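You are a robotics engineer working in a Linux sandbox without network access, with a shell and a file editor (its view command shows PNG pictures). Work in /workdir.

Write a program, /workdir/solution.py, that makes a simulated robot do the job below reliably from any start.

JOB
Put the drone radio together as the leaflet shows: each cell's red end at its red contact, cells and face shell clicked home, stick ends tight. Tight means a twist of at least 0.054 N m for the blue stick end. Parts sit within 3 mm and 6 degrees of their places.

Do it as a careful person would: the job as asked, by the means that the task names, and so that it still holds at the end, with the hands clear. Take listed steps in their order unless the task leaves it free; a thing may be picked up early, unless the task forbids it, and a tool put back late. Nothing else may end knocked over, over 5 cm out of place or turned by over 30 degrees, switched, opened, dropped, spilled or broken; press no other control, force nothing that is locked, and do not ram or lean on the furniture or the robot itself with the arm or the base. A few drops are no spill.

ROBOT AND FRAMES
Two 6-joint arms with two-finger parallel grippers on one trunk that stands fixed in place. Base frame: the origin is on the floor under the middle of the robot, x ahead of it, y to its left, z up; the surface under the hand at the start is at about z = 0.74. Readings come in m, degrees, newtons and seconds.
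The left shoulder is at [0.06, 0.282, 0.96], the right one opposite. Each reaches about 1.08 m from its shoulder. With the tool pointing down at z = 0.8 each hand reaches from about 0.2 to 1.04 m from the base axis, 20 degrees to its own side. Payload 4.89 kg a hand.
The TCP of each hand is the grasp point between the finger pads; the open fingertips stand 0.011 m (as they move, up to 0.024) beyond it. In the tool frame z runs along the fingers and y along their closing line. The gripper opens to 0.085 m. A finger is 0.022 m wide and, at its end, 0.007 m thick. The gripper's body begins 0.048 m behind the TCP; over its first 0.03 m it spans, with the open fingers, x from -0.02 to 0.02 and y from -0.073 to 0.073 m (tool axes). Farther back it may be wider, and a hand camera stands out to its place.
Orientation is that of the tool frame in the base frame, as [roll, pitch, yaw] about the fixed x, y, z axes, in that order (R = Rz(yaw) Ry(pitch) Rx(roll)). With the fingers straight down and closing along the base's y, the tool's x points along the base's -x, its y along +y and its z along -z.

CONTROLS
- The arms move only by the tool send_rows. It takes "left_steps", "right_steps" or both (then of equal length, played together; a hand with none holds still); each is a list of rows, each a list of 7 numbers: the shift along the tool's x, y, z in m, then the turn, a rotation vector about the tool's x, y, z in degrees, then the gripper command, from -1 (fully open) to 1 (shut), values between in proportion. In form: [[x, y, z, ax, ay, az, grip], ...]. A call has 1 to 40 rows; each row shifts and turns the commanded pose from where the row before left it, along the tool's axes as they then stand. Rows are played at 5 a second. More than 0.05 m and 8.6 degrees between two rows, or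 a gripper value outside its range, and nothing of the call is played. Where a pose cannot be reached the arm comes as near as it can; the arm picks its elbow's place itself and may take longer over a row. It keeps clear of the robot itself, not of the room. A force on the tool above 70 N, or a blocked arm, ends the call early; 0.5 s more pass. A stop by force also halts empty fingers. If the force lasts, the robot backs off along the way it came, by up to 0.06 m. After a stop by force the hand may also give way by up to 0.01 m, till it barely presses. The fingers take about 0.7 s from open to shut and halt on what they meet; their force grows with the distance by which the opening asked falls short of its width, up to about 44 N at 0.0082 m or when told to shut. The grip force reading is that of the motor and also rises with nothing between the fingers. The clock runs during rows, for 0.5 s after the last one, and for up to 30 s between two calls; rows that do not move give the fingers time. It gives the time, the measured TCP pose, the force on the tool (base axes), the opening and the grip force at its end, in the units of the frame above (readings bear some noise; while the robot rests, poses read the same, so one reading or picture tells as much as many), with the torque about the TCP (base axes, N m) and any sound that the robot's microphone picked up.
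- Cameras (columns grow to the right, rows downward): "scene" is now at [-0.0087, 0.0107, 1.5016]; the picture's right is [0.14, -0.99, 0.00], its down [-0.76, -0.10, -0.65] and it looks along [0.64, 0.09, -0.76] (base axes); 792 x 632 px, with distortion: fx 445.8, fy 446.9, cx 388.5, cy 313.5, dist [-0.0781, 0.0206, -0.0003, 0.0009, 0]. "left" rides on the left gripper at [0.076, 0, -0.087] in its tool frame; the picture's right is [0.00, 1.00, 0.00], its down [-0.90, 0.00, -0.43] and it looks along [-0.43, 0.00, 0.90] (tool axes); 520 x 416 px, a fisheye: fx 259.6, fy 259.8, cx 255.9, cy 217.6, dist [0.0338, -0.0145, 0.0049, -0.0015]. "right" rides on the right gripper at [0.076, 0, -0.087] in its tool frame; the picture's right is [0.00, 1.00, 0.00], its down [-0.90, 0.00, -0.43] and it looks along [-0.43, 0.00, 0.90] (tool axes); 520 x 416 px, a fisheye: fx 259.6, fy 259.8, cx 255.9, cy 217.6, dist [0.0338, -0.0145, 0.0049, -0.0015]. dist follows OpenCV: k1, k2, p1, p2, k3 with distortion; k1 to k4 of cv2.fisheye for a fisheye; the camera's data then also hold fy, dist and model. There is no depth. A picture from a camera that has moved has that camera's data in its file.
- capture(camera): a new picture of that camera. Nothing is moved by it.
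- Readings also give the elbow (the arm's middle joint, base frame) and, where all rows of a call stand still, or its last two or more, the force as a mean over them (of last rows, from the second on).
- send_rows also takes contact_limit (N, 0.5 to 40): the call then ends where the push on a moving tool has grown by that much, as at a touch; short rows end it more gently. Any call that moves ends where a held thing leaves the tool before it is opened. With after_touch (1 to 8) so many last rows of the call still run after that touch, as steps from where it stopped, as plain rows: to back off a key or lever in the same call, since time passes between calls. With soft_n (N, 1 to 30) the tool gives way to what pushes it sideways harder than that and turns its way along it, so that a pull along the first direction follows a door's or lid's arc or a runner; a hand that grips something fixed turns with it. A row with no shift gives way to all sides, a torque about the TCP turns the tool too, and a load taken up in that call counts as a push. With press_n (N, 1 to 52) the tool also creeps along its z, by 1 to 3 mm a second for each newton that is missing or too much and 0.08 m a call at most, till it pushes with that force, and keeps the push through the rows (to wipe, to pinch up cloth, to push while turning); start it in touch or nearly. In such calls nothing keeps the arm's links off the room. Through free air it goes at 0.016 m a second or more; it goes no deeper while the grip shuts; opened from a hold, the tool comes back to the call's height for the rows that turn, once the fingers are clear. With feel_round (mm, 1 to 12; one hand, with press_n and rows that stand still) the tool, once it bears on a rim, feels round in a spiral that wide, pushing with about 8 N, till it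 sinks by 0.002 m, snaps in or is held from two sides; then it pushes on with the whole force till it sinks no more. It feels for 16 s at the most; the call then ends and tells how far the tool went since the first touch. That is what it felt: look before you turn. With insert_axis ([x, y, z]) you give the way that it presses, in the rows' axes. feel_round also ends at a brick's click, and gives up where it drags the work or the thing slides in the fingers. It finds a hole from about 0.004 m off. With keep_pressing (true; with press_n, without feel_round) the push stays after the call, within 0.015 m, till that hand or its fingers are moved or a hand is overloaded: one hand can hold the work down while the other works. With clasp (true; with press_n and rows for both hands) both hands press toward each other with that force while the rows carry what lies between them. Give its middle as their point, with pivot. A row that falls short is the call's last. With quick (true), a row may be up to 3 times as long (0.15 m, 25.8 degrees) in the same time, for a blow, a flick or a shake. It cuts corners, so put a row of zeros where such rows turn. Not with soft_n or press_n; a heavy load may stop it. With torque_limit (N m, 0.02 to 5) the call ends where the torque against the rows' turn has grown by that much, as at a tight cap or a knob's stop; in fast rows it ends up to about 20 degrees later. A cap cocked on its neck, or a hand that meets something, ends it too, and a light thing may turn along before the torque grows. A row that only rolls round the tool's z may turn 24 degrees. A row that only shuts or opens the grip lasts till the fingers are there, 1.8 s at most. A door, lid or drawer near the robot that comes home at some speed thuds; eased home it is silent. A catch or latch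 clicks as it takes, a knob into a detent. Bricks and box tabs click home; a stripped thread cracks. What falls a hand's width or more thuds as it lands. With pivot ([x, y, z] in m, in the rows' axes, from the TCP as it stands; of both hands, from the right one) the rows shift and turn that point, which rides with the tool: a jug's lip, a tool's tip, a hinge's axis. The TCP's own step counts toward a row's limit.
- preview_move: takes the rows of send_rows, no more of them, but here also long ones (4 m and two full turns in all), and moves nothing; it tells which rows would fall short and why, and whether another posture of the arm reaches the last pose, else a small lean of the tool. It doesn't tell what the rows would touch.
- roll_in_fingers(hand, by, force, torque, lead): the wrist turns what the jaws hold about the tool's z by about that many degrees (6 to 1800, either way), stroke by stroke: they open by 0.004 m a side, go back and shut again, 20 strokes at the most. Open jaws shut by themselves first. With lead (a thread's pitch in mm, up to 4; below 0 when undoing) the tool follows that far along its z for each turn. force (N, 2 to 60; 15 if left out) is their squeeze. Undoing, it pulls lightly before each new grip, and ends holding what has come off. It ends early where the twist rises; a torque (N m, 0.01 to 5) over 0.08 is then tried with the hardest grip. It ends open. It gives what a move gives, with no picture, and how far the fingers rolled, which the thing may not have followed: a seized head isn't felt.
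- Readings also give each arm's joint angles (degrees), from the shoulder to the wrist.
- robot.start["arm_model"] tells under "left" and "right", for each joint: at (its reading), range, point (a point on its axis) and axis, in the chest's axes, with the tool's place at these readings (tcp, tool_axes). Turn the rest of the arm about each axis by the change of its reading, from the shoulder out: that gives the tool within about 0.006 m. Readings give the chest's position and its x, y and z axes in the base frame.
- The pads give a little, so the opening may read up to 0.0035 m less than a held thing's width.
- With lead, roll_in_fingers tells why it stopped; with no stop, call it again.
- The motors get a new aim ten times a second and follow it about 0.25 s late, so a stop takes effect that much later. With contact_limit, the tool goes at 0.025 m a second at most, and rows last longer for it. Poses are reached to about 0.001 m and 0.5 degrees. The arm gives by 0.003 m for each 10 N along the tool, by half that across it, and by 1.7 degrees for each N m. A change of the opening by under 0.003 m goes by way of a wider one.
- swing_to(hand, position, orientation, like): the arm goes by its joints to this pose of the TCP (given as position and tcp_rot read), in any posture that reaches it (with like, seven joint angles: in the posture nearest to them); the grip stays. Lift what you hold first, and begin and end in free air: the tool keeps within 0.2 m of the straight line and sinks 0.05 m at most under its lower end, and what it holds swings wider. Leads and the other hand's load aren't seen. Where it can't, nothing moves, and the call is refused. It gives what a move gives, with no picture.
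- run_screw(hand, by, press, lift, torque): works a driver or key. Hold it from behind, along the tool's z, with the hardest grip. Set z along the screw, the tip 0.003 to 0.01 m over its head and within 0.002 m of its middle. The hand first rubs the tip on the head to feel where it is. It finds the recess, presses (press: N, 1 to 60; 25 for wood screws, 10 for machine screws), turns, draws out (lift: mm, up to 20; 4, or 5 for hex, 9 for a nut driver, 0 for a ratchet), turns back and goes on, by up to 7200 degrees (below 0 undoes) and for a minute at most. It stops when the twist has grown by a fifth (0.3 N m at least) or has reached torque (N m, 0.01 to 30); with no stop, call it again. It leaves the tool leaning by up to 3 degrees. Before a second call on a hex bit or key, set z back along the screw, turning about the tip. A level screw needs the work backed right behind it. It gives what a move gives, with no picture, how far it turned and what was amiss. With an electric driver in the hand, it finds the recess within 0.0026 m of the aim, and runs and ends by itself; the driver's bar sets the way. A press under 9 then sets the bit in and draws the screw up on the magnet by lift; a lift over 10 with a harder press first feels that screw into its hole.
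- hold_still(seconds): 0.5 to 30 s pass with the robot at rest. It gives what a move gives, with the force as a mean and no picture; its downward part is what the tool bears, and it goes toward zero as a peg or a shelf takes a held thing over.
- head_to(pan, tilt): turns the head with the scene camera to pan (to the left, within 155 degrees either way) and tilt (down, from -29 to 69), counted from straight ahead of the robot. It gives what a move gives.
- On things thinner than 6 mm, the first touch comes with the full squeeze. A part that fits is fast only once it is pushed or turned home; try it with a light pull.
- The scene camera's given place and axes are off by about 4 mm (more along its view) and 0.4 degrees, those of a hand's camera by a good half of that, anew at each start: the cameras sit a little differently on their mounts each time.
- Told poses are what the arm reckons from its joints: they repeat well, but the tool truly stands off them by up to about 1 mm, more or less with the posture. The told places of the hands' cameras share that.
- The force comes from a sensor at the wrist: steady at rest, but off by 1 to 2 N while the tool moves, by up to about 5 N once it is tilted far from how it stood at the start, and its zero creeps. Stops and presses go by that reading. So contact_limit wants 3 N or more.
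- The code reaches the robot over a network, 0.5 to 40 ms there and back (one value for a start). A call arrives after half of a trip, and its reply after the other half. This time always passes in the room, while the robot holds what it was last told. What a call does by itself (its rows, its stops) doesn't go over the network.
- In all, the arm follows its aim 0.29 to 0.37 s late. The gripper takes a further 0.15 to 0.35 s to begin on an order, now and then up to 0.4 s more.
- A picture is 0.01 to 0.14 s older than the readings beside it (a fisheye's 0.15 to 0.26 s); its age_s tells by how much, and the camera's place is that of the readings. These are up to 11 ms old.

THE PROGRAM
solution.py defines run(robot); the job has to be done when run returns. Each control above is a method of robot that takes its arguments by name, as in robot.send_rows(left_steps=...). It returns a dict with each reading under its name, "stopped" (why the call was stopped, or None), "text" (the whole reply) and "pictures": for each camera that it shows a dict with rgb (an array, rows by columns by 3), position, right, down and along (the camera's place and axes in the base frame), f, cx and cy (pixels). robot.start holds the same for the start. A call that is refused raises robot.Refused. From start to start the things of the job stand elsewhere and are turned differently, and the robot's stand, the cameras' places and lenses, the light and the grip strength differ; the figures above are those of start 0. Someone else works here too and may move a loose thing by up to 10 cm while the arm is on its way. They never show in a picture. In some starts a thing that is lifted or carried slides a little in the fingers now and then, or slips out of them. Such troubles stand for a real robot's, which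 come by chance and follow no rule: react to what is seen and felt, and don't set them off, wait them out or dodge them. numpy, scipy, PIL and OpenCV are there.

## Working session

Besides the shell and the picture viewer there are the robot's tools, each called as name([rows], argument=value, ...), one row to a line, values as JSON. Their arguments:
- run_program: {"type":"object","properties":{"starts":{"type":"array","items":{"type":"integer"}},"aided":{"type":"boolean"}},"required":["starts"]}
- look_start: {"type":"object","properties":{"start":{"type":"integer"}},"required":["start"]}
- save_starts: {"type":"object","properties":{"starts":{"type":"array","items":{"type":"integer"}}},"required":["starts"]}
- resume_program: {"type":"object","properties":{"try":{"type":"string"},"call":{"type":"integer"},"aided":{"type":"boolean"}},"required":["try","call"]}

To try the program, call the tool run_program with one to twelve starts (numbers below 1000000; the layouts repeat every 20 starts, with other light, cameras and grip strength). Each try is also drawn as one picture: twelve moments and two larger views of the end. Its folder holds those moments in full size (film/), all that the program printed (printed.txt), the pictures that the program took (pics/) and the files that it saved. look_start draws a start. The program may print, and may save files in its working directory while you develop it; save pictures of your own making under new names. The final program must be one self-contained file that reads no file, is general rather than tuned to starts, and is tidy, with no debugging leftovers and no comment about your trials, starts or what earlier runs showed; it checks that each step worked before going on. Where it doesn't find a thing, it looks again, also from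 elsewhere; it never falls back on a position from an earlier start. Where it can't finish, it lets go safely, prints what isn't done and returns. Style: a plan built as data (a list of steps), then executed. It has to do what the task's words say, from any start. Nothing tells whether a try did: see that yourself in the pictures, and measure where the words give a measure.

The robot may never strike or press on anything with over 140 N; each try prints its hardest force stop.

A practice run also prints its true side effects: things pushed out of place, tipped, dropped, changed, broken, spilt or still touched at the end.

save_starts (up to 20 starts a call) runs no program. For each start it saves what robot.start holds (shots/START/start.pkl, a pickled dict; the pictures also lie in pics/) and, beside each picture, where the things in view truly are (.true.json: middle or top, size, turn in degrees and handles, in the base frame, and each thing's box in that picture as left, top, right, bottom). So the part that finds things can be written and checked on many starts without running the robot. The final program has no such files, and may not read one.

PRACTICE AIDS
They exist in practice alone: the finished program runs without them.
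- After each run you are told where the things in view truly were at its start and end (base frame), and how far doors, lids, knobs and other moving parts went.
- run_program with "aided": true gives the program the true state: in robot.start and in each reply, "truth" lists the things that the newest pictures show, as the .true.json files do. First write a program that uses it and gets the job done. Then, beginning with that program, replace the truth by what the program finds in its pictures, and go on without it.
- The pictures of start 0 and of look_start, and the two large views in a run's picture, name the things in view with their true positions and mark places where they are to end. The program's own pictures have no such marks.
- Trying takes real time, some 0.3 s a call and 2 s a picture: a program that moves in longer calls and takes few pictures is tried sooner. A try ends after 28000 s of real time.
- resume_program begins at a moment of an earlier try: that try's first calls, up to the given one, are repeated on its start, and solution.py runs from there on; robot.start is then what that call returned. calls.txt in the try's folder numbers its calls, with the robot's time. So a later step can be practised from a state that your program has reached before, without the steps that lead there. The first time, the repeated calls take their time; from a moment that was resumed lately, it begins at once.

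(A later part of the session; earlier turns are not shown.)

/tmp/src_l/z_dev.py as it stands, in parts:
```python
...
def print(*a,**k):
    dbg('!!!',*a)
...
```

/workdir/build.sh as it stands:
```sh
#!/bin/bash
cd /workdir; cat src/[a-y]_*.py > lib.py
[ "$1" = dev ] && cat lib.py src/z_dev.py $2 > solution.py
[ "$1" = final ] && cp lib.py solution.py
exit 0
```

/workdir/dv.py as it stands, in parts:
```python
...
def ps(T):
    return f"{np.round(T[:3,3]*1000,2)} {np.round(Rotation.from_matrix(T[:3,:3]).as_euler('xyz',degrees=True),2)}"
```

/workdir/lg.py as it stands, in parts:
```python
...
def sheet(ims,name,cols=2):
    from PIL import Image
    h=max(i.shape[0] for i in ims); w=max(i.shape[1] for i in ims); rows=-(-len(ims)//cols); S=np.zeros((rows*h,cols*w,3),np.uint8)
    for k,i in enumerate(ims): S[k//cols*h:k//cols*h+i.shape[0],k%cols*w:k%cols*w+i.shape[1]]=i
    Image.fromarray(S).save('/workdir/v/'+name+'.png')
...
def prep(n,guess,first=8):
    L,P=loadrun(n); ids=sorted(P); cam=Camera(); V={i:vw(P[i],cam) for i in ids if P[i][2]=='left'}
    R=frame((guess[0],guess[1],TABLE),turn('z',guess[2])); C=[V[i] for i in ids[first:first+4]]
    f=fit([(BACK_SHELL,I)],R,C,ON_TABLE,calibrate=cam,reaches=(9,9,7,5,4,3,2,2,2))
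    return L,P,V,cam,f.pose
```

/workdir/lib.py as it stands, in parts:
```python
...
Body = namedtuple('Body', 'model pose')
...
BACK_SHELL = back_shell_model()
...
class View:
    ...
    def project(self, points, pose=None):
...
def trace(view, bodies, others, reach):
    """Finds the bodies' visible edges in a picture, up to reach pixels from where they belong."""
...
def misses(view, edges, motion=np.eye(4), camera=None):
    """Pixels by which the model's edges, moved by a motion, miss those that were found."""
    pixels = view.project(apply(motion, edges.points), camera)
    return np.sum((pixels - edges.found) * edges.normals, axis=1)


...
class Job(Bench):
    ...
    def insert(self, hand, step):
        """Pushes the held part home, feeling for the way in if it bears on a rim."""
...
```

```bash
cd /workdir; cat src/f_bench.py
```

```text
# ---------------------------------------------------------------------------------------------
# The bench
# ---------------------------------------------------------------------------------------------

PARKING = {'left': (0.35, 0.52, 1.08), 'right': (0.35, -0.52, 1.08)}
SURVEY = [(0.50, 0.38), (0.64, 0.38), (0.64, 0.18), (0.50, 0.18),
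          (0.50, -0.02), (0.64, -0.02), (0.64, -0.20), (0.50, -0.20)]
SURVEY_SHIFTS = [(0, 0), (0.05, 0.08), (-0.09, -0.07), (0.04, -0.09)]
SURVEY_HEIGHT = TABLE + 0.26
LOOK_HEIGHT = TABLE + 0.105
CARRY_HEIGHT = TABLE + 0.066
LOW_HEIGHT = TABLE + 0.035
ASIDE = np.array([-0.035, 0.035, 0.0])
NEARBY = 0.13
MAP_STEP = 4 * MM
MAP = np.mgrid[WORK_AREA[0][0]:WORK_AREA[1][0]:MAP_STEP, WORK_AREA[0][1]:WORK_AREA[1][1]:MAP_STEP,
               TABLE:TABLE + 1][..., 0].transpose(1, 2, 0)


def tool_at(xy, z, heading=0):
    return frame([xy[0], xy[1], z], tool_rotation(heading))


def around(xy, reach):
    return np.subtract(xy[:2], reach), np.add(xy[:2], reach)


class Bench:
    """The hands, and what they have seen: the radio, the parts in it and the loose ones."""

    def __init__(self, robot):
        self.hands = [Hand(robot, side) for side in SHOULDERS]
        self.radio = None
        self.mounted = {BACK.name: (BACK_SHELL, np.eye(4))}
        self.loose = []
        self.dropped = None  # the loose part that is only known by where it left the fingers
        self.missed = []     # parts that a close look did not find where they were thought to be
        self.bare = None     # which points of the MAP are table with only loose parts on it
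        self.close_views = []
        self.shifts = itertools.cycle(SURVEY_SHIFTS)

    @property
    def mapped(self):
        return self.bare is not None

    def radio_bodies(self):
        return [Body(model, self.radio @ place) for model, place in self.mounted.values()]

    def bodies(self, besides=None):
        return self.radio_bodies() + [body_of(part) for part in self.loose if part is not besides]

    def forget(self, part):
        self.loose = [other for other in self.loose if other is not part]

    def note(self, kind, pose):
        """Notes a loose part, in place of any of its kind that was thought to be there."""
        for other in self.loose:
            gap = np.linalg.norm((middle_of(*other) - middle_of(kind, pose))[:2])
            if other.kind is kind and gap < (NEARBY if other is self.dropped else 12 * MM):
                self.forget(other)
        self.loose.append(Part(kind, pose))
        return self.loose[-1]

    def hand_for(self, pose):
        for hand in self.hands:
            if hand.reaches(tool_at(pose[:3, 3], LOOK_HEIGHT + 0.07)):
                return hand
        raise Setback('it is out of reach')

    def park(self, hand):
        goal = tool_at(PARKING[hand.side], PARKING[hand.side][2])
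        if apart(hand.aim, goal) > 0.02:
            clear = at_height(hand.aim, max(hand.aim[2, 3], LOOK_HEIGHT + 0.04))
            hand.move(clear, goal, step=0.04)

    def go(self, hand, goal, over=CARRY_HEIGHT):
        """Takes a hand to a pose, over all that lies on the table and in front of the leaflet."""
        for other in self.hands:
            if other is not hand:
                self.park(other)
        frontier = 1.0 if self.radio is None else self.radio[0, 3] + 0.07
        hand.travel(goal, over + hand.overhang(), frontier)

    def carrying_height(self, hand, goal):
        """The height at which a part clears all on its way. Low is best, in case it should fall."""
        points = np.concatenate([apply(pose, model.lattice(3)) for model, pose in self.bodies()])
        tall = points[points[:, 2] > LOW_HEIGHT - 5 * MM, None, :2]
        way = np.linspace(hand.aim[:2, 3], goal[:2, 3], 16)
        load = apply(hand.held.pose, hand.held.kind.model.lattice(2))
        berth = np.linalg.norm(load[:, :2], axis=1).max() + 0.03
        return LOW_HEIGHT if np.all(np.linalg.norm(tall - way, axis=-1) > berth) else CARRY_HEIGHT

    def look_from(self, hand, goal, over=CARRY_HEIGHT):
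        self.go(hand, goal, over)
        return hand.look()

    def look_twice(self, hand, xy, height=LOOK_HEIGHT):
        """Two close views of a place."""
        above = tool_at(xy, height)
        return [self.look_from(hand, pose) for pose in (shifted(above, ASIDE), above)]

    def survey(self):
        """Looks the whole table over, each time from other places, for the radio and the parts."""
        hand, shift = self.hands[0], next(self.shifts)
        stations = [tool_at(np.add(xy, shift), SURVEY_HEIGHT) for xy in SURVEY]
        views = [self.look_from(hand, pose) for pose in stations if hand.reaches(pose)]
        if not self.spot_radio(views, WORK_AREA, [self.mounted]) and self.radio is None:
            raise Setback('the radio is not in sight')
        self.calibrate(hand)
        self.loose = []
        for kind, count in ((FACE, 1), (GIMBALS, 2), (CELLS, 2), (ENDS, 2)):
            count -= sum(model is kind.model for model, _ in self.mounted.values())
            for pose in self.likeliest(kind, count, views) if count else []:
                self.note(kind, pose)
        self.map_table(views)

    def likeliest(self, kind, count, views):
        """Where so many parts of a kind seem to be. Places searched in vain come last."""
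        found, known = [], self.bodies()
        searched = [part.pose for part in self.missed if part.kind is kind]
        for fallen in (False, True):
            found += sightings(kind, views, WORK_AREA, known, fallen, most=10)
            ranked = best_first((rating - sum(apart(pose, old) < 0.03 for old in searched), pose)
                                for rating, pose in unexplained(kind, found, known)
                                if rating > 0.65 * kind.rating)
            if sum(merit > 0 for merit, _ in ranked) >= count:
                break
        return [pose for _, pose in ranked[:count]]

    def map_table(self, views):
        points = MAP.reshape(-1, 3)
        bare = sum(view.sees(points) * (view.shows_table(points) - 0.65) for view in views) > 0
        bare |= clearance([body_of(part) for part in self.loose], points) < 14 * MM
        self.bare = cv2.medianBlur(bare.reshape(MAP.shape[:2]).astype(np.uint8), 3)

    def free_room(self):
        """A function that tells how far places are from anything that is not bare table."""
        taken = clearance(self.bodies(), MAP.reshape(-1, 3) + UP * 8 * MM) < 8 * MM
        bare = np.pad(self.bare & ~taken.reshape(self.bare.shape), 1)
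        room = cv2.distanceTransform(bare, cv2.DIST_L2, 3) * MAP_STEP

        def room_at(places):
            cells = np.round((places - WORK_AREA[0]) / MAP_STEP).astype(int) + 1
            return room[tuple(np.moveaxis(np.clip(cells, 0, np.array(room.shape) - 1), -1, 0))]
        return room_at

    def obstructed(self, points):
        """At which points the close views show neither table nor any part, but something else."""
        corners = np.array([[[x, y, 0]] for x in (-MM, MM) for y in (-MM, MM)])
        points = (points + corners).reshape(-1, 3)
        free, strange = False, False
        for view in self.close_views:
            eye, seen, table = view.pose[:3, 3], view.sees(points), view.shows_table(points)
            free |= seen & table
            strange |= seen & ~table & (cast(self.bodies(), eye, unit(points - eye))[2] < 0)
        return (strange & ~free).reshape(4, -1).all(axis=0)

    def spot_radio(self, views, area, builds):
        """Searches an area for the radio, in any of the given builds. Tells whether it is there."""
        fits = []
        for parts in builds:
            kind, rise = (FACE, parts[FACE.name][1][2, 3]) if FACE.name in parts else (BACK, 0)
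            spots = [(score, pose, view) for view in views
                     for score, pose in spot(kind, view, area, floor=TABLE + rise)[:2]]
            fits += [fit(parts.values(), at_height(pose, TABLE), [view], ON_TABLE)
                     for _, pose, view in best_first(spots)[:6]]
        return self.adopt(max(fits, key=lambda result: result.quality, default=Fit(None)))

    def measure_radio(self, views, parts, others=()):
        """Brings the radio's pose up to date. Tells whether it is still about where it was."""
        return self.adopt(fit(parts.values(), self.radio, views, ON_TABLE, others))

    def adopt(self, result):
        good = result.quality > 0.45
        if good:
            self.radio = result.pose
        return good

    def find_radio(self, hand, builds, seat):
        """Two close views of a seat in which the radio has been measured; none if it is lost."""
        self.calibrate(hand)
        for _ in range(2):
            place = self.radio[:3, 3]
            views = self.look_twice(hand, (self.radio @ seat)[:3, 3])
            if any(self.measure_radio(views, parts) for parts in builds):
                return views
            views += self.look_twice(hand, place - [0.04, 0, 0], SURVEY_HEIGHT - 0.04)
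            if not self.spot_radio(views, around(place, NEARBY), builds):
                break
        return []

    def calibrate(self, hand):
        """Learns from views of the radio how a hand's camera sits on its mount."""
        if hand.calibrated:
            return
        above = self.radio[:3, 3]
        if hand.camera.hue is None:
            self.look_from(hand, tool_at(above - [0.12, 0.15, 0], SURVEY_HEIGHT))
        stations = [tool_at(above + ASIDE, LOOK_HEIGHT + 0.03)]
        stations += [tool_at(above, LOOK_HEIGHT + 0.01, heading) for heading in (-80, 80, 0)]
        views = [self.look_from(hand, pose) for pose in stations]
        self.spot_radio(views[-1:], around(above, NEARBY), [self.mounted])
        result = fit(self.mounted.values(), self.radio, views, ON_TABLE, calibrate=hand.camera,
                     reaches=(9, 9, 7, 5, 4, 3, 2, 2, 2))
        if result.quality < 0.68:
            hand.camera.correction = np.zeros(6)
            raise Setback('the views of the radio do not agree')
        self.radio, hand.calibrated = result.pose, True

    def look_along(self, hand, pose):
        """A view of one end of a lying stick end, from as low as what stands around it allows."""
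        middle, heading = middle_of(ENDS, pose), bearing(pose[:3, 2] * np.copysign(1, pose[0, 2]))
        for lean, back in ((-30, 0), (-15, 0.03), (0, 0.06)):
            rotation = tool_rotation(heading) @ turn('y', lean)
            tool = frame(middle, rotation) @ frame([back, 0, -0.095])
            sight = np.linspace((tool @ CAMERA_MOUNT)[:3, 3], middle, 40)[:-3]
            if hand.reaches(tool) and clearance(self.bodies(), sight).min() > 6 * MM:
                break
        return self.look_from(hand, tool)

    def way_round(self, hand, pose, views):
        """Tells the ends of a stick end apart."""
        if abs(pose[2, 2]) > 0.95:
            rotation = turn('x', 0 if pose[2, 2] > 0 else 180)
            pose, freedom = centred(STICK_END, rotation, middle_of(ENDS, pose)), ENDS.freedom
        else:
            views, freedom = views + [self.look_along(hand, pose)], ANYHOW
        pose = rate(ENDS, pose, views, self.bodies(), freedom)[1]
        return rate(ENDS, hole_first(pose, views), views, self.bodies(), freedom)[1]

    def sight(self, hand, part):
        """Finds and measures a loose part from close by, also if it was moved or has fallen."""
        self.forget(part)
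        kind, xy, known = part.kind, middle_of(*part), self.bodies()
        for height in (LOOK_HEIGHT, LOOK_HEIGHT + 0.06):
            views = self.close_views = self.look_twice(hand, xy, height)
            found = sightings(kind, views, around(xy, NEARBY), known)
            if not found or found[0][0] < 1.35 * kind.rating:
                found += sightings(kind, views, around(xy, NEARBY), known, fallen=True)
                below = resting(kind.model, part.pose[:3, :3], xy)
                guesses = [part.pose, *guesses_after_fall(kind, below, views[::-1], known)]
                found += [rate(kind, guess, views, known, ANYHOW, fallen=True) for guess in guesses]
            rating, pose = (unexplained(kind, found, known) or [(0, part.pose)])[0]
            close = np.linalg.norm((middle_of(kind, pose) - xy)[:2]) < 0.03
            if rating > kind.rating and (close or height > LOOK_HEIGHT):
                return self.note(kind, self.way_round(hand, pose, views) if kind is ENDS else pose)
            if rating > 0.6 * kind.rating:
                xy = middle_of(kind, pose)
        self.loose = [other for other in self.loose if other.kind is not kind]
        self.missed.append(part)
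        raise Setback(f'the {kind.name} is not where it was')
```

```bash
cd /workdir; cat src/g_job.py
```

```text
# ---------------------------------------------------------------------------------------------
# The job
# ---------------------------------------------------------------------------------------------

ATTEMPTS = 20
TOUCH = 4               # N
SNUG = 0.05             # N m
TIGHT = 0.054           # N m
THREAD_PITCH = 0.7      # mm
THREAD_LENGTH = 2.5 * MM
ROLLING_GAP = 26 * MM
PEG_HEIGHT = 6 * MM
BEARINGS = (0, 45, 22, -22)

Grasp = namedtuple('Grasp', 'tool width opening slack')


def fingertips(grasp):
    tip = fingertip_depth(grasp.opening)
    return apply(grasp.tool, [[0, side * grasp.opening / 2, tip] for side in (1, -1)])


def sweep(grasp):
    """Points that the fingertips pass as they come down and close."""
    across = np.linspace(grasp.width / 2 + 2 * MM, grasp.opening / 2 + 7 * MM, 5)
    along, tip = np.linspace(-11, 11, 5) * MM, fingertip_depth(grasp.opening)
    return apply(grasp.tool, list(itertools.product(along, [*across, *-across], [tip])))


def floor_for(part):
    """What the fingertips must stay above. A stick end on its block may stand beside a peg."""
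    kind, pose = part
    foot = pose[2, 3] + kind.model.lowest(pose[:3, :3])
    on_block = kind is ENDS and abs(pose[2, 2]) > 0.95 and foot > TABLE + 4 * MM
    return foot + PEG_HEIGHT if on_block else TABLE


def awkwardness(tool):
    """The price of turning the hand's camera away from the robot."""
    return (heading_of(tool) / 90) ** 2


def is_near(pose, seat, across, upward, degrees):
    return (apart(pose, seat) < across and pose[2, 3] - seat[2, 3] < upward
            and angle_between(pose[:3, 2], seat[:3, 2]) < degrees)


class Job(Bench):
    """Carries out the steps of the plan."""

    def __init__(self, robot):
        super().__init__(robot)
        self.refused = robot.Refused
        self.blocked = []   # where the fingertips have failed since they last took a part
        self.attempt = 0    # how many attempts at the present step have failed

    def next_of(self, steps):
        """The next step. Of twin seats the farther is filled first, to keep the way clear."""
        kind, action = steps[0].kind, steps[0].action
        twins = [step for step in steps[:2] if step.kind is kind and step.action is action]
        poses = [part.pose for part in self.loose if part.kind is kind]
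        ways = [sum(apart(self.radio @ step.seat, pose) for pose in poses) for step in twins]
        return twins[np.argmax(ways)]

    def carry_out(self, step):
        """Attempts a step until it has worked. Tells whether it has."""
        for self.attempt in range(ATTEMPTS):
            try:
                self.free_hands()
                step.action(self, step)
                return True
            except (Setback, self.refused) as setback:
                print(f'{title(step)}: {setback}')
        return False

    def free_hands(self):
        """Leaves both hands empty, open and above the work."""
        for hand in self.hands:
            if hand.held:
                self.set_down(hand)
            if hand.lost:
                self.dropped, hand.lost = self.note(*hand.lost), None
            if hand.grip > -1:
                self.let_go(hand)

    def let_go(self, hand):
        """Opens the fingers a little, draws them back and opens them fully."""
        if hand.pinching:
            hand.open(hand.gap + 8 * MM)
        if hand.aim[2, 3] < LOOK_HEIGHT:
            clear = hand.aim @ frame(-UP * 0.03)
            hand.move(clear, at_height(clear, max(clear[2, 3], LOOK_HEIGHT)))
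        hand.open(OPEN)

    def release(self, hand):
        """Lets go of the held part, which counts as loose until it is seen in its seat."""
        self.note(hand.held.kind, hand.pose @ hand.held.pose)
        self.let_go(hand)

    # Taking a part

    def squared(self, part):
        """A gimbal's black case does not show in the radio, so its bearing has to be guessed.

        It is first taken to be square with its pocket, and otherwise as the fingers fail there.
        """
        kind, pose = part
        in_radio = clearance(self.radio_bodies(), at_height(pose, TABLE)[None, :3, 3])[0] < 8 * MM
        if kind is not GIMBALS or pose[2, 2] < 0.7 or not in_radio:
            return part
        failures = sum(apart(frame(tips.mean(0)), pose) < 0.03 for tips in self.blocked)
        side = self.radio[:3, :3] @ turn('z', BEARINGS[failures % len(BEARINGS)])[:, 0]
        return self.note(kind, pose @ frame(rotation=turn('z', bearing(side @ pose[:3, :3]))))

    def choose_grasp(self, hand, part, seat):
        """The best way to take a part, given the room around it and the way it is to be mounted."""
        kind, pose = part
        others = [body for body in self.bodies(besides=part) if apart(body.pose, pose) < 0.3]
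        lowest, best = np.inf, None
        for price, tool in sorted(pinches(part), key=lambda pair: pair[0]):
            price += 0.2 * awkwardness(tool) + self.trespass(tool, pose)
            if price > lowest or not all(map(hand.reaches, (tool, shifted(tool, UP * 0.08)))):
                continue
            held = Part(kind, inverse(tool) @ pose)
            price += awkwardness(setting(held, seat)) if self.suits(hand, held, seat) else 5
            width = width_of(held)
            tips = apply(tool, gripper_points(width))[:, 2].min()
            lift = max(0, floor_for(part) + 1.5 * MM - tips)
            slack = max(0, kind.slack - lift)
            for rise, play in itertools.product((0, 0.5, 1), (kind.play, 5 * MM)):
                total = price + 4 * rise + 2 * (play < kind.play)
                if total < lowest:
                    raised = shifted(tool, UP * lift) @ frame(-UP * rise * slack)
                    grasp = Grasp(raised, width, width + play, (1 - rise) * slack)
                    total += self.crowding(grasp, others)
                    if total < lowest:
                        lowest, best = total, grasp
        if best is None:
            raise Setback(f'the {kind.name} cannot be taken as it lies')
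        return best

    def trespass(self, tool, pose):
        """The price of leaning the hand, or turning its camera, towards the leaflet."""
        place, camera = (other[0, 3] - self.radio[0, 3] for other in (pose, tool @ CAMERA_MOUNT))
        return (ramp(place, -0.1, 0.05) * (awkwardness(tool) + 20 * max(0, -tool[0, 2]))
                + 20 * ramp(camera - max(place, 0.08), 0, 0.04))

    def crowding(self, grasp, others):
        """The price of a grasp's coming near to other things, or to one that has failed."""
        points = apply(grasp.tool, gripper_points(grasp.opening))
        room = clearance(others, points[points[:, 2] < CARRY_HEIGHT]).min()
        tips = fingertips(grasp)
        gaps = [min(np.linalg.norm(tips - pair[::order], axis=1).max() for order in (1, -1))
                for pair in self.blocked]
        wariness = 8 * (self.attempt > 0) + 20 * min(len(self.blocked), 3)
        return (30 * ramp(room, 2 * MM, -2 * MM) + 15 * ramp(np.array(gaps), 12 * MM, 2 * MM).sum()
                + wariness * np.sqrt(self.obstructed(sweep(grasp)).mean()))

    def suits(self, hand, held, seat):
        """Whether a part can be mounted as it is held."""
        tool = setting(held, seat)
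        fingers = apply(tool, gripper_points(width_of(held) + 6 * MM))
        return (hand.reaches(tool) and np.linalg.norm(lean_of(tool)) < 15
                and clearance(self.radio_bodies(), fingers[fingers[:, 2] < CARRY_HEIGHT]).min() > 0)

    def pick(self, hand, part, seat):
        """Takes a part. The grasp counts as blocked until it has worked."""
        kind, grasp = part.kind, self.choose_grasp(hand, part, seat)
        self.blocked.append(fingertips(grasp))
        view = self.look_from(hand, grasp.tool @ frame(-UP * 0.065))
        others = self.bodies(besides=part)
        rating, pose = rate(kind, part.pose, [view], others, (2, 2, 0.1, 0.1, 0.1, 2))
        if rating < 0.6 * kind.rating:
            pose = part.pose
            if overlap(kind, pose, [view], others) < 0.35:
                raise Setback(f'the {kind.name} has been moved')
        tool = pose @ inverse(part.pose) @ grasp.tool
        hand.open(grasp.opening)
        hand.move(tool @ frame(-UP * 0.05))
        if not hand.feel(tool, TOUCH, step=5 * MM):
            if np.linalg.norm((tool - hand.pose)[:3, 3]) > grasp.slack + MM:
                raise Setback('the fingers met something')
            hand.move(hand.aim @ frame(-UP * 1.5 * MM))
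        hand.shut()
        if not -4 * MM < hand.gap - grasp.width < max(2 * MM, 0.11 * grasp.width):
            raise Setback(f'the fingers missed the {kind.name}')
        self.blocked.clear()
        in_tool = inverse(hand.pose) @ pose
        hand.held = Part(kind, shifted(in_tool, [0, -apply(in_tool, UP * kind.pinch)[1], 0]))
        self.forget(part)

    def weigh_up(self, hand, view):
        """Measures how the held part sits in the fingers, where it may have slid."""
        kind, in_tool = hand.held
        pinch = frame(apply(in_tool, UP * kind.pinch))
        best, pose = 0, None
        for down, across, tilt in itertools.product((0, 4, 8), (0, 5, -5), (0, 10, -10)):
            slide = frame(np.array([across, 0, down]) * MM, turn('y', tilt))
            guess = hand.pose @ pinch @ slide @ inverse(pinch) @ in_tool
            rating, found = rate(kind, guess, [view], self.bodies(), IN_FINGERS, hand.pose[:3, :3])
            if rating > best:
                best, pose = rating, found
            if best > 1.2 * kind.rating:
                break
        if best < 0.7 * kind.rating:
            raise Setback(f'the {kind.name} has slid out of true')
        hand.held = Part(kind, inverse(hand.pose) @ pose)
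        return Body(kind.model, pose)

    # Setting a part down

    def set_down(self, hand):
        """Puts the held part on bare table, the right way up as far as the hand can lean."""
        for tool in self.landings(hand):
            self.go(hand, shifted(tool, UP * 0.025), CARRY_HEIGHT + 0.015)
            hand.feel(shifted(tool, -UP * 8 * MM), TOUCH)
            if hand.pose[2, 3] < tool[2, 3] + 8 * MM:
                break
        self.release(hand)

    def landings(self, hand):
        """Poses of the tool at which the held part can be set down, best first.

        One that is to lie is laid crosswise, so that the hand can take it either way round.
        """
        kind, in_tool = hand.held
        lean = righting(hand.held)[0]
        points = np.r_[apply(in_tool, kind.model.lattice()), gripper_points(hand.gap + kind.play)]
        places = MAP[::3, ::3].reshape(-1, 3)
        places = places[places[:, 0] < self.radio[0, 3] + 0.02]
        room = self.free_room()
        rated = []
        for heading in (-120, -90, -60, 60, 90) if abs(lean) > 20 else (-90, -45, 0, 45, 90):
            rotation = tool_rotation(heading) @ turn('y', lean)
            offsets = points @ rotation.T
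            rise = -offsets[:, 2].min()
            low = offsets[offsets[:, 2] + rise < 0.045, :2]
            low = np.unique(np.round(low / MAP_STEP), axis=0) * MAP_STEP
            merit = np.minimum(room(places[:, None, :2] + low).min(1), 0.03)
            merit += np.minimum(room(places[:, :2]), 0.06) / 2
            merit -= 0.03 * np.linalg.norm(places - hand.aim[:3, 3], axis=1)
            merit -= 0.05 * abs(rotation[0] @ in_tool[:3, 2])
            rated += [(merit[i], frame(places[i] + UP * rise, rotation))
                      for i in np.argsort(-merit)[:300]]
        tools = []
        for _, tool in best_first(rated):
            stretch = hand.posture(tool_at(tool[:3, 3], LOOK_HEIGHT)).stretch
            handy = hand.reaches(tool) and 0.3 < stretch < 0.68
            if handy and len(tools) < 3 and all(apart(tool, other) > 0.06 for other in tools):
                tools.append(tool)
        return tools

    # The steps

    def mount(self, step):
        """Takes a part and puts it in its place. One that is nearly there is first pushed on."""
        if self.attempt and self.mapped and self.is_seated(step, self.hand_for(self.radio)):
            return
        if not any(part.kind is step.kind for part in self.loose):
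            self.survey()
        parts = [part for part in self.loose if part.kind is step.kind]
        if not parts:
            raise Setback(f'no loose {step.kind.name} is in sight')
        part = min(parts, key=lambda part: apart(part.pose, self.radio @ step.seat))
        hand = self.hand_for(part.pose)
        self.calibrate(hand)
        part, seat = self.squared(self.sight(hand, part)), self.radio @ step.seat
        self.pick(hand, part, seat)
        if not (step.clicks and self.attempt % 3 and is_near(part.pose, seat, 6 * MM, 8 * MM, 10)):
            self.bring(hand, step)
        self.insert(hand, step)
        if not self.is_seated(step, hand):
            raise Setback('it is not home')

    def bring(self, hand, step):
        """Carries the held part to just above its seat, measuring both on the way down."""
        tool, radio = self.setting_for(hand, step), self.radio
        hides_radio = step.kind is FACE
        if hides_radio:
            tool = shifted(tool, -np.copysign(0.14, tool[0, 1]) * tool[:3, 1])
        over = self.carrying_height(hand, tool)
        view = self.look_from(hand, at_height(tool, over + hand.overhang()), over)
        self.take_stock(hand, view, radio_shows=True)
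        if hides_radio and apart(radio, self.radio) < 2 * MM:
            self.radio = radio
        tool = shifted(self.setting_for(hand, step), UP * step.lead_in)
        view = self.look_from(hand, tool, self.carrying_height(hand, tool))
        self.take_stock(hand, view, radio_shows=not hides_radio)
        hand.held = Part(step.kind, shifted(hand.held.pose, [-step.kind.loom, 0, 0]))

    def setting_for(self, hand, step):
        if not self.suits(hand, hand.held, self.radio @ step.seat):
            raise Setback(f'the {step.kind.name} has to be taken afresh')
        return setting(hand.held, self.radio @ step.seat)

    def take_stock(self, hand, view, radio_shows):
        held = self.weigh_up(hand, view)
        if radio_shows and not self.measure_radio([view], self.mounted, [held]):
            raise Setback('the radio has been moved')

    def insert(self, hand, step):
        """Pushes the held part home, feeling for the way in if it bears on a rim."""
        tool = self.setting_for(hand, step)
        hand.sounds = ''
        hand.move(at_height(tool, min(hand.aim[2, 3], tool[2, 3] + step.lead_in - 2 * MM)))
        hand.feel(shifted(tool, -UP * 8 * MM), step.push)
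        for search in ({}, {'feel_round': 3}):
            if hand.pose[2, 3] - tool[2, 3] > 2.5 * MM and 'snap' not in hand.sounds:
                hand.send([STILL] * 5, press_n=max(step.push, 8), **search)
        if step.clicks and 'snap' not in hand.sounds:
            hand.feel(shifted(hand.aim, -UP * 12 * MM), 1.6 * step.push)
        self.release(hand)

    def is_seated(self, step, hand):
        """Looks at the radio and tells whether the part of a step is in its place."""
        kind = step.kind
        before = {name: part for name, part in self.mounted.items() if name != step.name}
        after = {**before, step.name: (kind.model, step.seat)}
        views = self.find_radio(hand, [after, before], step.seat)
        self.mounted = before
        if not views:
            return False
        seat = self.radio @ step.seat
        rating, pose = rate(kind, seat, views, self.radio_bodies(), (3, 3, 5, 4, 4, 4))
        if rating < kind.rating:
            return False
        part = self.note(kind, pose)
        if is_near(pose, seat, 2.8 * MM, step.leeway, 6):
            self.forget(part)
            self.mounted = after
        return self.mounted is after

    def tighten(self, step):
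        """Screws a stick end down and proves the twist that it bears."""
        if self.attempt:
            self.mount(step)
        kind, seat = step.kind, self.radio @ step.seat
        home = replace(step, seat=shifted(step.seat, -UP * THREAD_LENGTH), leeway=1.8 * MM)
        grip = apply(seat, UP * (kind.pinch - kind.depth + fingertip_depth(0) - THREAD_LENGTH))
        hand, tool = self.hand_for(seat), tool_at(grip, grip[2])
        self.go(hand, shifted(tool, UP * 0.03))
        hand.open(ROLLING_GAP)
        for _ in range(6):
            if not hand.feel(tool, TOUCH, step=5 * MM):
                raise Setback('the fingers met something')
            reply = hand.call('roll_in_fingers', resync=True, hand=hand.side, by=720,
                              lead=THREAD_PITCH, force=15, torque=SNUG)
            hand.open(ROLLING_GAP)
            hand.move(shifted(tool, UP * 2 * MM))
            if 'twist' in reply['text'] and self.bears_twist(hand, tool):
                self.let_go(hand)
                if not self.is_seated(home, hand):
                    raise Setback('it is stiff but not down')
                return
        raise Setback('it does not come tight')

    def bears_twist(self, hand, tool):
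        """Turns a stick end on in small steps, with the hardest grip. Tells whether it is tight.

        It stops when the torque is well above what is asked for; a weak grip slips sooner.
        """
        hand.move(shifted(tool, UP * MM))
        zero, twists = np.mean([hand.twist(2.5) for _ in range(8)]), [0, 0]
        hand.shut()
        hand.feel(shifted(hand.aim, -UP * 3 * MM), TOUCH)
        while len(twists) < 15 and np.mean(twists[-3:]) < 1.4 * TIGHT:
            twists.append(hand.twist(2.5) - zero)
        hand.open(ROLLING_GAP)
        return len(twists) < 15 or np.mean(twists[-10:]) >= TIGHT


# ---------------------------------------------------------------------------------------------
# The plan
# ---------------------------------------------------------------------------------------------

@dataclass(eq=False)
class Step:
    """What is to be done with a part. Right and left are those of someone who holds the radio."""
    action: callable
    name: str
    seat: np.ndarray    # the part's place in the back shell
    kind: Kind
    leeway: float       # by how much it may seem to stand above that place
    lead_in: float      # the height over it at which the part is still clear of everything
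    push: float         # N, to put it there
    clicks: bool = False


def seat_at(x, y, z, rotation=np.eye(3)):
    """A pose in the back shell, in millimetres."""
    return frame(np.array([x, y, z]) * MM, rotation)


IN_BAY = dict(kind=CELLS, leeway=2 * MM, lead_in=18 * MM, push=12, clicks=True)
IN_POCKET = dict(kind=GIMBALS, leeway=3 * MM, lead_in=14 * MM, push=8)
ON_SHELL = dict(kind=FACE, leeway=1.5 * MM, lead_in=24 * MM, push=12, clicks=True)
ON_STICK = dict(kind=ENDS, leeway=3.5 * MM, lead_in=11 * MM, push=5)
RED_END_RIGHT = turn('y', 90)

PLAN = [
    Step(Job.mount, 'right cell', seat_at(40, -31, 17, RED_END_RIGHT), **IN_BAY),
    Step(Job.mount, 'left cell', seat_at(-40, -31, 17, RED_END_RIGHT), **IN_BAY),
    Step(Job.mount, 'right gimbal', seat_at(48, 22, 4.5), **IN_POCKET),
    Step(Job.mount, 'left gimbal', seat_at(-48, 22, 4.5), **IN_POCKET),
    Step(Job.mount, 'face shell', seat_at(0, 0, 14.2), **ON_SHELL),
    Step(Job.mount, 'right stick end', seat_at(48, 22, 43.5), **ON_STICK),
    Step(Job.tighten, 'right stick end', seat_at(48, 22, 43.5), **ON_STICK),
    Step(Job.mount, 'left stick end', seat_at(-48, 22, 43.5), **ON_STICK),
    Step(Job.tighten, 'left stick end', seat_at(-48, 22, 43.5), **ON_STICK),
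]


def title(step):
    return f'{step.action.__name__} the {step.name}'


def run(robot):
    job = Job(robot)
    undone = list(PLAN)
    while undone and job.carry_out(step := job.next_of(undone)):
        undone.remove(step)
    try:
        job.free_hands()
        for hand in job.hands:
            job.park(hand)
    except (Setback, robot.Refused) as setback:
        print(f'The hands could not be drawn clear: {setback}')
    print('Not done: ' + ', '.join(map(title, undone)) if undone else 'The radio is together.')
```

```bash
cd /workdir; cat src/z_dev.py lg.py ed.py replay.py
```

```text
# ---- development wrapper (not part of the final program) ----
import pickle as _pk, time as _tm, traceback as _tb, sys as _sys, builtins as _bi
def _ps(T):
    return f"{np.round(T[:3,3]*1000,1).tolist()} {np.round(Rotation.from_matrix(T[:3,:3]).as_euler('zyx',degrees=True),1).tolist() if abs(T[2,2])>0.9 else np.round(T[:3,2],3).tolist()}"
class _Rec:
    def __init__(s,robot,out):
        s.r=robot; s.start=robot.start; s.Refused=robot.Refused; s.log=[]; s.out=out
    def __getattr__(s,name):
        def f(**k):
            if _tm.time()-_T0>3300: raise RuntimeError('dev time limit')
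            r=getattr(s.r,name)(**k)
            q={a:b for a,b in r.items()}
            if 'pictures' in q: q['pictures']={c:{**p,'rgb':cv2.imencode('.png',p['rgb'])[1].tobytes()} for c,p in q['pictures'].items()}
            s.log.append((name,k,q)); n=len(s.log)
            fr=_sys._getframe(1); st=[]
            while fr is not None and len(st)<4:
                if fr.f_code.co_name not in('call','send','wrapped','<listcomp>'): st.append(fr.f_code.co_name)
                fr=fr.f_back
            who='<'.join(st[:3])
            if name=='capture':
                tr=[f"{t['name'][-6:]}{np.round(np.array(t['centre'])*1000).astype(int).tolist()}y{t['yaw']:.0f}t{t['tilt']}" for t in r.get('truth') or [] if any(w in t['name'] for w in('shell','lithium','gimbal','stick end'))]
                _bi.print(f"#{n} capture {k['camera']} {who}",file=s.out,flush=True)
                if tr: _bi.print('   T',' '.join(tr).replace(', ',','),file=s.out,flush=True)
            else:
                h=k.get('hand') or ('left' if 'left_steps' in k else 'right' if 'right_steps' in k else getattr(_sys._getframe(1).f_locals.get('self'),'side','left'))
                known=('time','left_','right_','chest','head pan','left joints allow','right joints allow')
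                ex=' | '.join(l for l in r['text'].split('\n') if not l.startswith(known)).replace("the force on the tool changed by as much as was asked; the commanded pose now lies on the row's line, as far along as the tool got",'TOUCH')
                op={a:(len(b) if a.endswith('steps') else b) for a,b in k.items()}
                if h+'_position' in r:
                    _bi.print(f"#{n} t{r['time']:.0f} {who} {name if name!='send_rows' else ''}{list(op.values())} {h[0]} p{np.round(np.array(r[h+'_position'])*1000,1).tolist()} r{r[h+'_tcp_rot']} F{r.get(h+'_mean force') or r[h+'_contact_force']} Tz{r[h+'_ft_torque'][2]} g{r[h+'_finger_gap']*1000:.1f}/{r[h+'_grasp_force']:.0f} {ex}".replace(', ',','),file=s.out,flush=True)
                else: _bi.print(f"#{n} {name} {ex}",file=s.out,flush=True)
            return r
        return f
_run=run
_T0=_tm.time()
_out=None
def dbg(*a): _bi.print('  ',*a,file=_out,flush=True)
def print(*a,**k):
    dbg('!!!',*a)
_fit=fit
def fit(parts,pose,views,*a,**k):
    f=_fit(parts,pose,views,*a,**k); fr=_sys._getframe(1)
    names=[]
    while fr is not None: names.append(fr.f_code.co_name); fr=fr.f_back
    if 'sightings' not in names and 'spot_radio' not in names and 'weigh_up' not in names:
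        nm={id(BACK_SHELL):'back',id(FACE_SHELL):'face',id(CELL):'cell',id(GIMBAL):'gimbal',id(STICK_END):'end'}.get(id(list(parts)[0][0]),'?')
        dbg('fit',names[0],nm,len(views),_ps(f.pose),'d',np.round((f.pose[:3,3]-pose[:3,3])*1000,1).tolist(),'%.1fdeg'%np.degrees(Rotation.from_matrix(pose[:3,:3].T@f.pose[:3,:3]).magnitude()),'q%.2f'%f[1])
    return f
_sightings=sightings
def sightings(kind,views,area,known,fallen=False,most=4):
    r=_sightings(kind,views,area,known,fallen,most)
    dbg('sight',kind.name,len(views),'fallen' if fallen else '',' ; '.join(f"{a:.2f} {np.round(middle_of(kind,p)*1000).astype(int).tolist()} {np.round(p[:3,2],2).tolist() if p[2,2]<0.995 else ''}" for a,p in r[:3]))
    return r
def run(robot):
    global _out
    _out=open('out.txt','w'); rec=_Rec(robot,_out); t=_tm.time()
    try: (globals().get('experiment') or _run)(rec)
    except Exception:
        _tb.print_exc(file=_out); _bi.print('CRASH',_tb.format_exc()[-300:])
    finally:
        dbg('real time',round(_tm.time()-t),'cpu',round(_tm.process_time()))
        st=dict(robot.start); st.pop('pictures',None)
        _pk.dump((st,rec.log),open('log.pkl','wb'))
_rate=rate
def rate(kind,pose,views,*a,**k):
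    r,p=_rate(kind,pose,views,*a,**k); fr=_sys._getframe(1); L=fr.f_locals; who=fr.f_code.co_name
    if who=='is_seated': dbg('>>>',L['step'].name,round(r,2),np.round(L['self'].radio[:3,:3].T@(p-pose)[:3,3]/MM,1),round(angle_between(p[:3,2],pose[:3,2]),1))
    if who=='weigh_up' and (r>1.2*kind.rating or L['down']==L['across']==L['tilt']==0): dbg('held',round(r,2),_ps(inverse(L['hand'].pose)@p@inverse(L['in_tool'])))
    return r,p
_cg=Job.choose_grasp
def wrapped(self,*a):
    b=_cg(self,*a); dbg('grasp',_ps(b.tool),'h%.0f'%heading_of(b.tool),np.round(np.array(b[1:])/MM,1)); return b
Job.choose_grasp=wrapped
_op=Hand.open
def wrapped(self,gap):
    fr=_sys._getframe(1)
    if fr.f_code.co_name=='bears_twist': dbg('twists',round(fr.f_locals['zero'],3),np.round(fr.f_locals['twists'][2:],3))
    _op(self,gap)
Hand.open=wrapped
from dv import *
import glob
def loadrun(n):
    d=glob.glob(f'/workdir/runs/{n}*')[-1]
    st,L=pickle.load(open(d+'/log.pkl','rb')); gap={'left':0.085,'right':0.085}; P={}
    for i,(name,k,r) in enumerate(L,1):
        for h in gap: gap[h]=r.get(h+'_finger_gap',gap[h])
        if name=='capture':
            p=dict(r['pictures'][k['camera']]); p['rgb']=cv2.imdecode(np.frombuffer(p['rgb'],np.uint8),1); P[i]=(p,gap.get(k['camera']),k['camera'],r.get('truth'))
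    return L,P
def vw(e,cam):
    p,gap,side=e[:3]; v=View(p,cam,[Body(gripper_model(gap),camera_pose(p)@inverse(CAMERA_MOUNT))]); v.tool=camera_pose(p)@inverse(CAMERA_MOUNT); return v
def sheet(ims,name,cols=2):
    from PIL import Image
    h=max(i.shape[0] for i in ims); w=max(i.shape[1] for i in ims); rows=-(-len(ims)//cols); S=np.zeros((rows*h,cols*w,3),np.uint8)
    for k,i in enumerate(ims): S[k//cols*h:k//cols*h+i.shape[0],k%cols*w:k%cols*w+i.shape[1]]=i
    Image.fromarray(S).save('/workdir/v/'+name+'.png')
I=np.eye(4)
def prep(n,guess,first=8):
    L,P=loadrun(n); ids=sorted(P); cam=Camera(); V={i:vw(P[i],cam) for i in ids if P[i][2]=='left'}
    R=frame((guess[0],guess[1],TABLE),turn('z',guess[2])); C=[V[i] for i in ids[first:first+4]]
    f=fit([(BACK_SHELL,I)],R,C,ON_TABLE,calibrate=cam,reaches=(9,9,7,5,4,3,2,2,2))
    return L,P,V,cam,f.pose
def sub(f,a,b,n=1):
    f='/workdir/src/'+[x for x in __import__('os').listdir('/workdir/src') if x.startswith(f)][0]
    s=open(f).read(); assert s.count(a)>=1,(f,a); assert n==0 or s.count(a)==n,(f,a,s.count(a)); open(f,'w').write(s.replace(a,b))
def between(f,a,b,new):
    f='/workdir/src/'+[x for x in __import__('os').listdir('/workdir/src') if x.startswith(f)][0]
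    s=open(f).read(); i=s.index(a); j=s.index(b,i+1) if b else len(s); open(f,'w').write(s[:i]+new+s[j:])
import pickle,glob,cv2,numpy as np,lib
class Done(BaseException): pass
class Replay:
    class Refused(Exception): pass
    def __init__(s,n,upto=10**9):
        s.start,s.L=pickle.load(open(glob.glob(f'/workdir/runs/{n}*')[-1]+'/log.pkl','rb')); s.i=0; s.upto=upto
    def __getattr__(s,name):
        def f(**k):
            if s.i>=min(s.upto,len(s.L)): raise Done
            n,_,r=s.L[s.i]; s.i+=1
            if n!=name: print('diverged at',s.i,n,name); raise Done
            r=dict(r)
            if 'pictures' in r: r['pictures']={c:{**p,'rgb':cv2.imdecode(np.frombuffer(p['rgb'],np.uint8),1)} for c,p in r['pictures'].items()}
            return r
        return f
def states(n,upto):
    """(call, job, hand, part, seat) copies at every choose_grasp"""
    import copy
    out=[]; R=Replay(n,upto); cg=lib.Job.choose_grasp
    def hook(self,hand,part,seat):
        j=copy.copy(self); j.blocked=list(self.blocked); j.loose=list(self.loose); out.append((R.i,j,hand,part,seat)); return cg(self,hand,part,seat)
    lib.Job.choose_grasp=hook
    try: lib.run(R)
    except Done: pass
    lib.Job.choose_grasp=cg
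    return out
```

```bash
cd /workdir; ./build.sh final; cat dv.py | head -60; sed -n 1,60p runs/045_start576/out.txt | grep -v '^   T' | cut -c1-160
```

```text
from lib import *
import pickle
from vz import show,gam
np.set_printoptions(precision=2,suppress=True,linewidth=200)
NOM=frame((0.0756,0,-0.0872),Rotation.from_matrix(np.column_stack([[0,1,0],[-0.9028,0,-0.430],[-0.430,0,0.9028]])).as_matrix())
def mkview(l,cam):
    p=l['pic']; bl=[]
    if l['cam']!='scene':
        bl=[Body(gripper_model(l['state'][l['cam']+'_finger_gap']),camera_pose(p)@inverse(NOM))]
    return View(p,cam,bl)
def draw(view,bodies,others=(),k=4,half=None,reach=2,g=0.7):
    e=trace(view,bodies,others,reach); uv=view.project(e.points)
    c=np.round(view.project(apply(bodies[0].pose,bodies[0].model.middle))).astype(int)
    h=half or int(np.abs(uv-c).max()+6)
    im=np.clip(view.image,0,255).astype(np.uint8); im=cv2.copyMakeBorder(im,h,h,h,h,0)[c[1]:c[1]+2*h,c[0]:c[0]+2*h]
    im=gam(cv2.resize(im,None,fx=k,fy=k,interpolation=cv2.INTER_CUBIC),g)
    m=misses(view,e)
    for p,w,d in zip(uv,e.weights,m):
        q=np.round((p-c+h+0.5)*k-0.5).astype(int); cv2.circle(im,tuple(map(int,q)),1,(255,255,0) if w>0.5 and abs(d)<0.5 else (255,0,255) if w>0.5 else (0,255,255),-1)
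    return im
def ps(T):
    return f"{np.round(T[:3,3]*1000,2)} {np.round(Rotation.from_matrix(T[:3,:3]).as_euler('xyz',degrees=True),2)}"
#1 t4 move<park<go [14] r p[349.8,-519.9,1080.0] r[180.0,0.0,-179.9] F[-0.45,-0.75,0.02] Tz-0.01 g85.1/0 
#2 t6 move<travel<go [9] l p[499.6,379.5,999.9] r[-180.0,0.0,-180.0] F[0.03,0.25,0.0] Tz-0.01 g85.1/0 
#3 capture left look<look_from<survey
#4 t9 move<travel<go [10] l p[640.5,379.7,1000.1] r[-180.0,0.0,-180.0] F[0.37,0.22,-0.12] Tz0.01 g85.1/0 
#5 capture left look<look_from<survey
#6 t12 move<travel<go [10] l p[640.1,179.8,1000.2] r[-180.0,0.0,-180.0] F[0.2,-0.29,-0.06] Tz0.0 g85.1/0 
#7 capture left look<look_from<survey
#8 t14 move<travel<go [10] l p[500.2,180.2,999.8] r[-180.0,0.0,-180.0] F[0.01,0.24,0.0] Tz0.01 g85.1/0 
#9 capture left look<look_from<survey
#10 t18 move<travel<go [12] l p[499.6,-19.9,1000.6] r[-180.0,0.0,-180.0] F[0.35,0.06,0.22] Tz0.0 g85.1/0 
#11 capture left look<look_from<survey
#12 t20 move<travel<go [8] l p[640.9,-20.4,1000.4] r[-179.7,0.4,180.0] F[0.36,0.33,0.16] Tz0.0 g85.1/0 
#13 capture left look<look_from<survey
#14 t23 move<travel<go [11] l p[639.3,-200.9,999.8] r[180.0,-0.1,179.7] F[0.0,-0.09,-0.05] Tz0.0 g85.1/0 
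#15 capture left look<look_from<survey
#16 t26 move<travel<go [10] l p[500.2,-199.6,999.7] r[179.9,0.3,-179.8] F[0.09,0.2,-0.15] Tz-0.03 g85.1/0 
#17 capture left look<look_from<survey
#18 t34 move<travel<go [15] l p[649.9,188.0,874.5] r[-179.9,0.1,179.7] F[0.3,0.23,-0.1] Tz0.01 g85.1/0 
#19 capture left look<look_from<calibrate
#20 t37 move<travel<go [14] l p[683.9,153.9,855.2] r[-179.7,-0.2,100.4] F[-0.03,0.21,-0.1] Tz0.02 g85.1/0 
#21 capture left look<look_from<calibrate
#22 t43 move<travel<go [27] l p[684.2,153.0,855.0] r[-179.9,0.1,-100.3] F[0.05,0.11,-0.15] Tz0.0 g85.1/0 
#23 capture left look<look_from<calibrate
#24 t47 move<travel<go [16] l p[683.8,153.5,855.0] r[-179.8,0.2,179.9] F[0.08,0.07,0.02] Tz0.0 g85.1/0 
#25 capture left look<look_from<calibrate
   fit calibrate back 4 [684.2, 155.3, 740.0] [104.8, -0.0, 0.0] d [0.7, 0.1, -0.0] 0.6deg q0.83
   sight face shell 8  0.50 [642, 399, 757]  ; 0.16 [890, 32, 757]  ; 0.12 [860, 105, 757] 
   sight gimbal 8  0.46 [464, -48, 763]  ; 0.44 [650, -4, 763]  ; 0.07 [846, 47, 763] 
   sight cell 8  0.71 [550, -3, 748] [0.29, -0.96, 0.02] ; 0.66 [464, 160, 752] [-0.99, -0.01, -0.16] ; 0.11 [566, -52, 747] [-0.33, 0.94, -0.04]
   sight stick end 8  0.69 [690, -180, 749]  ; 0.64 [727, -47, 750]  ; 0.09 [516, -275, 740] 
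#26 t80 move<travel<go [13] l p[429.4,194.5,844.2] r[-179.8,0.2,179.9] F[-0.13,0.07,0.28] Tz-0.01 g85.1/0 
#27 capture left look<look_from<look_twice
#28 t83 move<travel<go [7] l p[464.1,159.9,845.0] r[180.0,0.0,179.9] F[-0.1,-0.19,0.01] Tz0.0 g85.1/0 
#29 capture left look<look_from<look_twice
   sight cell 2  0.78 [464, 161, 752] [-1.0, -0.01, -0.09] ; 0.13 [413, 160, 747] [1.0, 0.0, 0.08] ; 0.00 [447, 136, 741] [-0.24, 0.95, 0.22]
   grasp [462.5, 160.7, 768.9] [179.6, 5.1, -180.0] h0 [18. 32.  4.]
#30 t86 move<travel<go [5] l p[457.4,161.2,833.6] r[179.8,5.0,-179.4] F[0.37,-0.38,0.2] Tz0.0 g85.1/0 
#31 capture left look<look_from<pick
   fit rate cell 1 [463.7, 161.0, 751.8] [-0.996, -0.011, -0.089] d [-0.4, 0.3, 0.0] 0.2deg q0.91
#32 t87 open<pick<mount [1] l p[457.3,161.2,833.6] r[179.8,5.0,-179.4] F[0.15,-0.47,0.11] Tz0.01 g32.0/0 
#33 t89 move<pick<mount [5] l p[457.8,160.5,819.3] r[-180.0,5.4,-179.4] F[0.28,-0.66,0.25] Tz0.02 g32.0/0 
#34 t92 feel<pick<mount [12,4] l p[461.4,160.6,779.8] r[-179.9,5.4,-179.4] F[0.1,-0.2,1.1] Tz-0.01 g32.0/0 stopped in row 10 (left hand): TOUCH
   !!! mount the right cell: the fingers met something
#35 t94 move<let_go<free_hands [8] l p[458.3,160.2,844.7] r[-180.0,5.4,-179.4] F[-0.14,-0.44,-0.18] Tz0.0 g32.0/0 
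#36 t96 open<let_go<free_hands [1] l p[458.3,160.2,844.7] r[-179.9,5.4,-179.4] F[0.13,-0.52,-0.28] Tz0.0 g85.1/0 
```

```bash
cd /workdir; cat > /tmp/q1.py <<'E'
import sys; sys.path.insert(0,'/workdir')
from lg import *
L,P,V,cam,R=prep('045_start576',(0.684,0.155,104.8))
print(ps(R),cam.correction*1000)
ims=[]
for i in (101,113,115,177):
    v=V[i]; B=[Body(BACK_SHELL,R)]
    e=trace(v,B,[],2); m=misses(v,e); uv=v.project(e.points)
    im=np.clip(v.image,0,255).astype(np.uint8); k=2
    im=gam(cv2.resize(im,None,fx=k,fy=k,interpolation=cv2.INTER_CUBIC),0.6)
    for p,w,d in zip(uv,e.weights,m):
        q=np.round((p+0.5)*k-0.5).astype(int); cv2.circle(im,tuple(map(int,q)),1,(255,255,0) if w>0.5 and abs(d)<1 else (255,0,255) if w>0.5 else (0,255,255),-1)
    print(i,len(m),np.mean(e.weights*(abs(m)<1)))
    ims.append(im[100:760,100:940])
sheet(ims,'a',2)
E
python /tmp/q1.py
```

```text
[684.16 155.26 740.  ] [ -0.    -0.   104.77] [-0.78 -0.01 -0.17 -3.36  5.28 -8.39]
101 473 0.7696236896289521
113 161 0.23780767596250957
115 151 0.1933259585371157
177 163 0.26018325352976596
```

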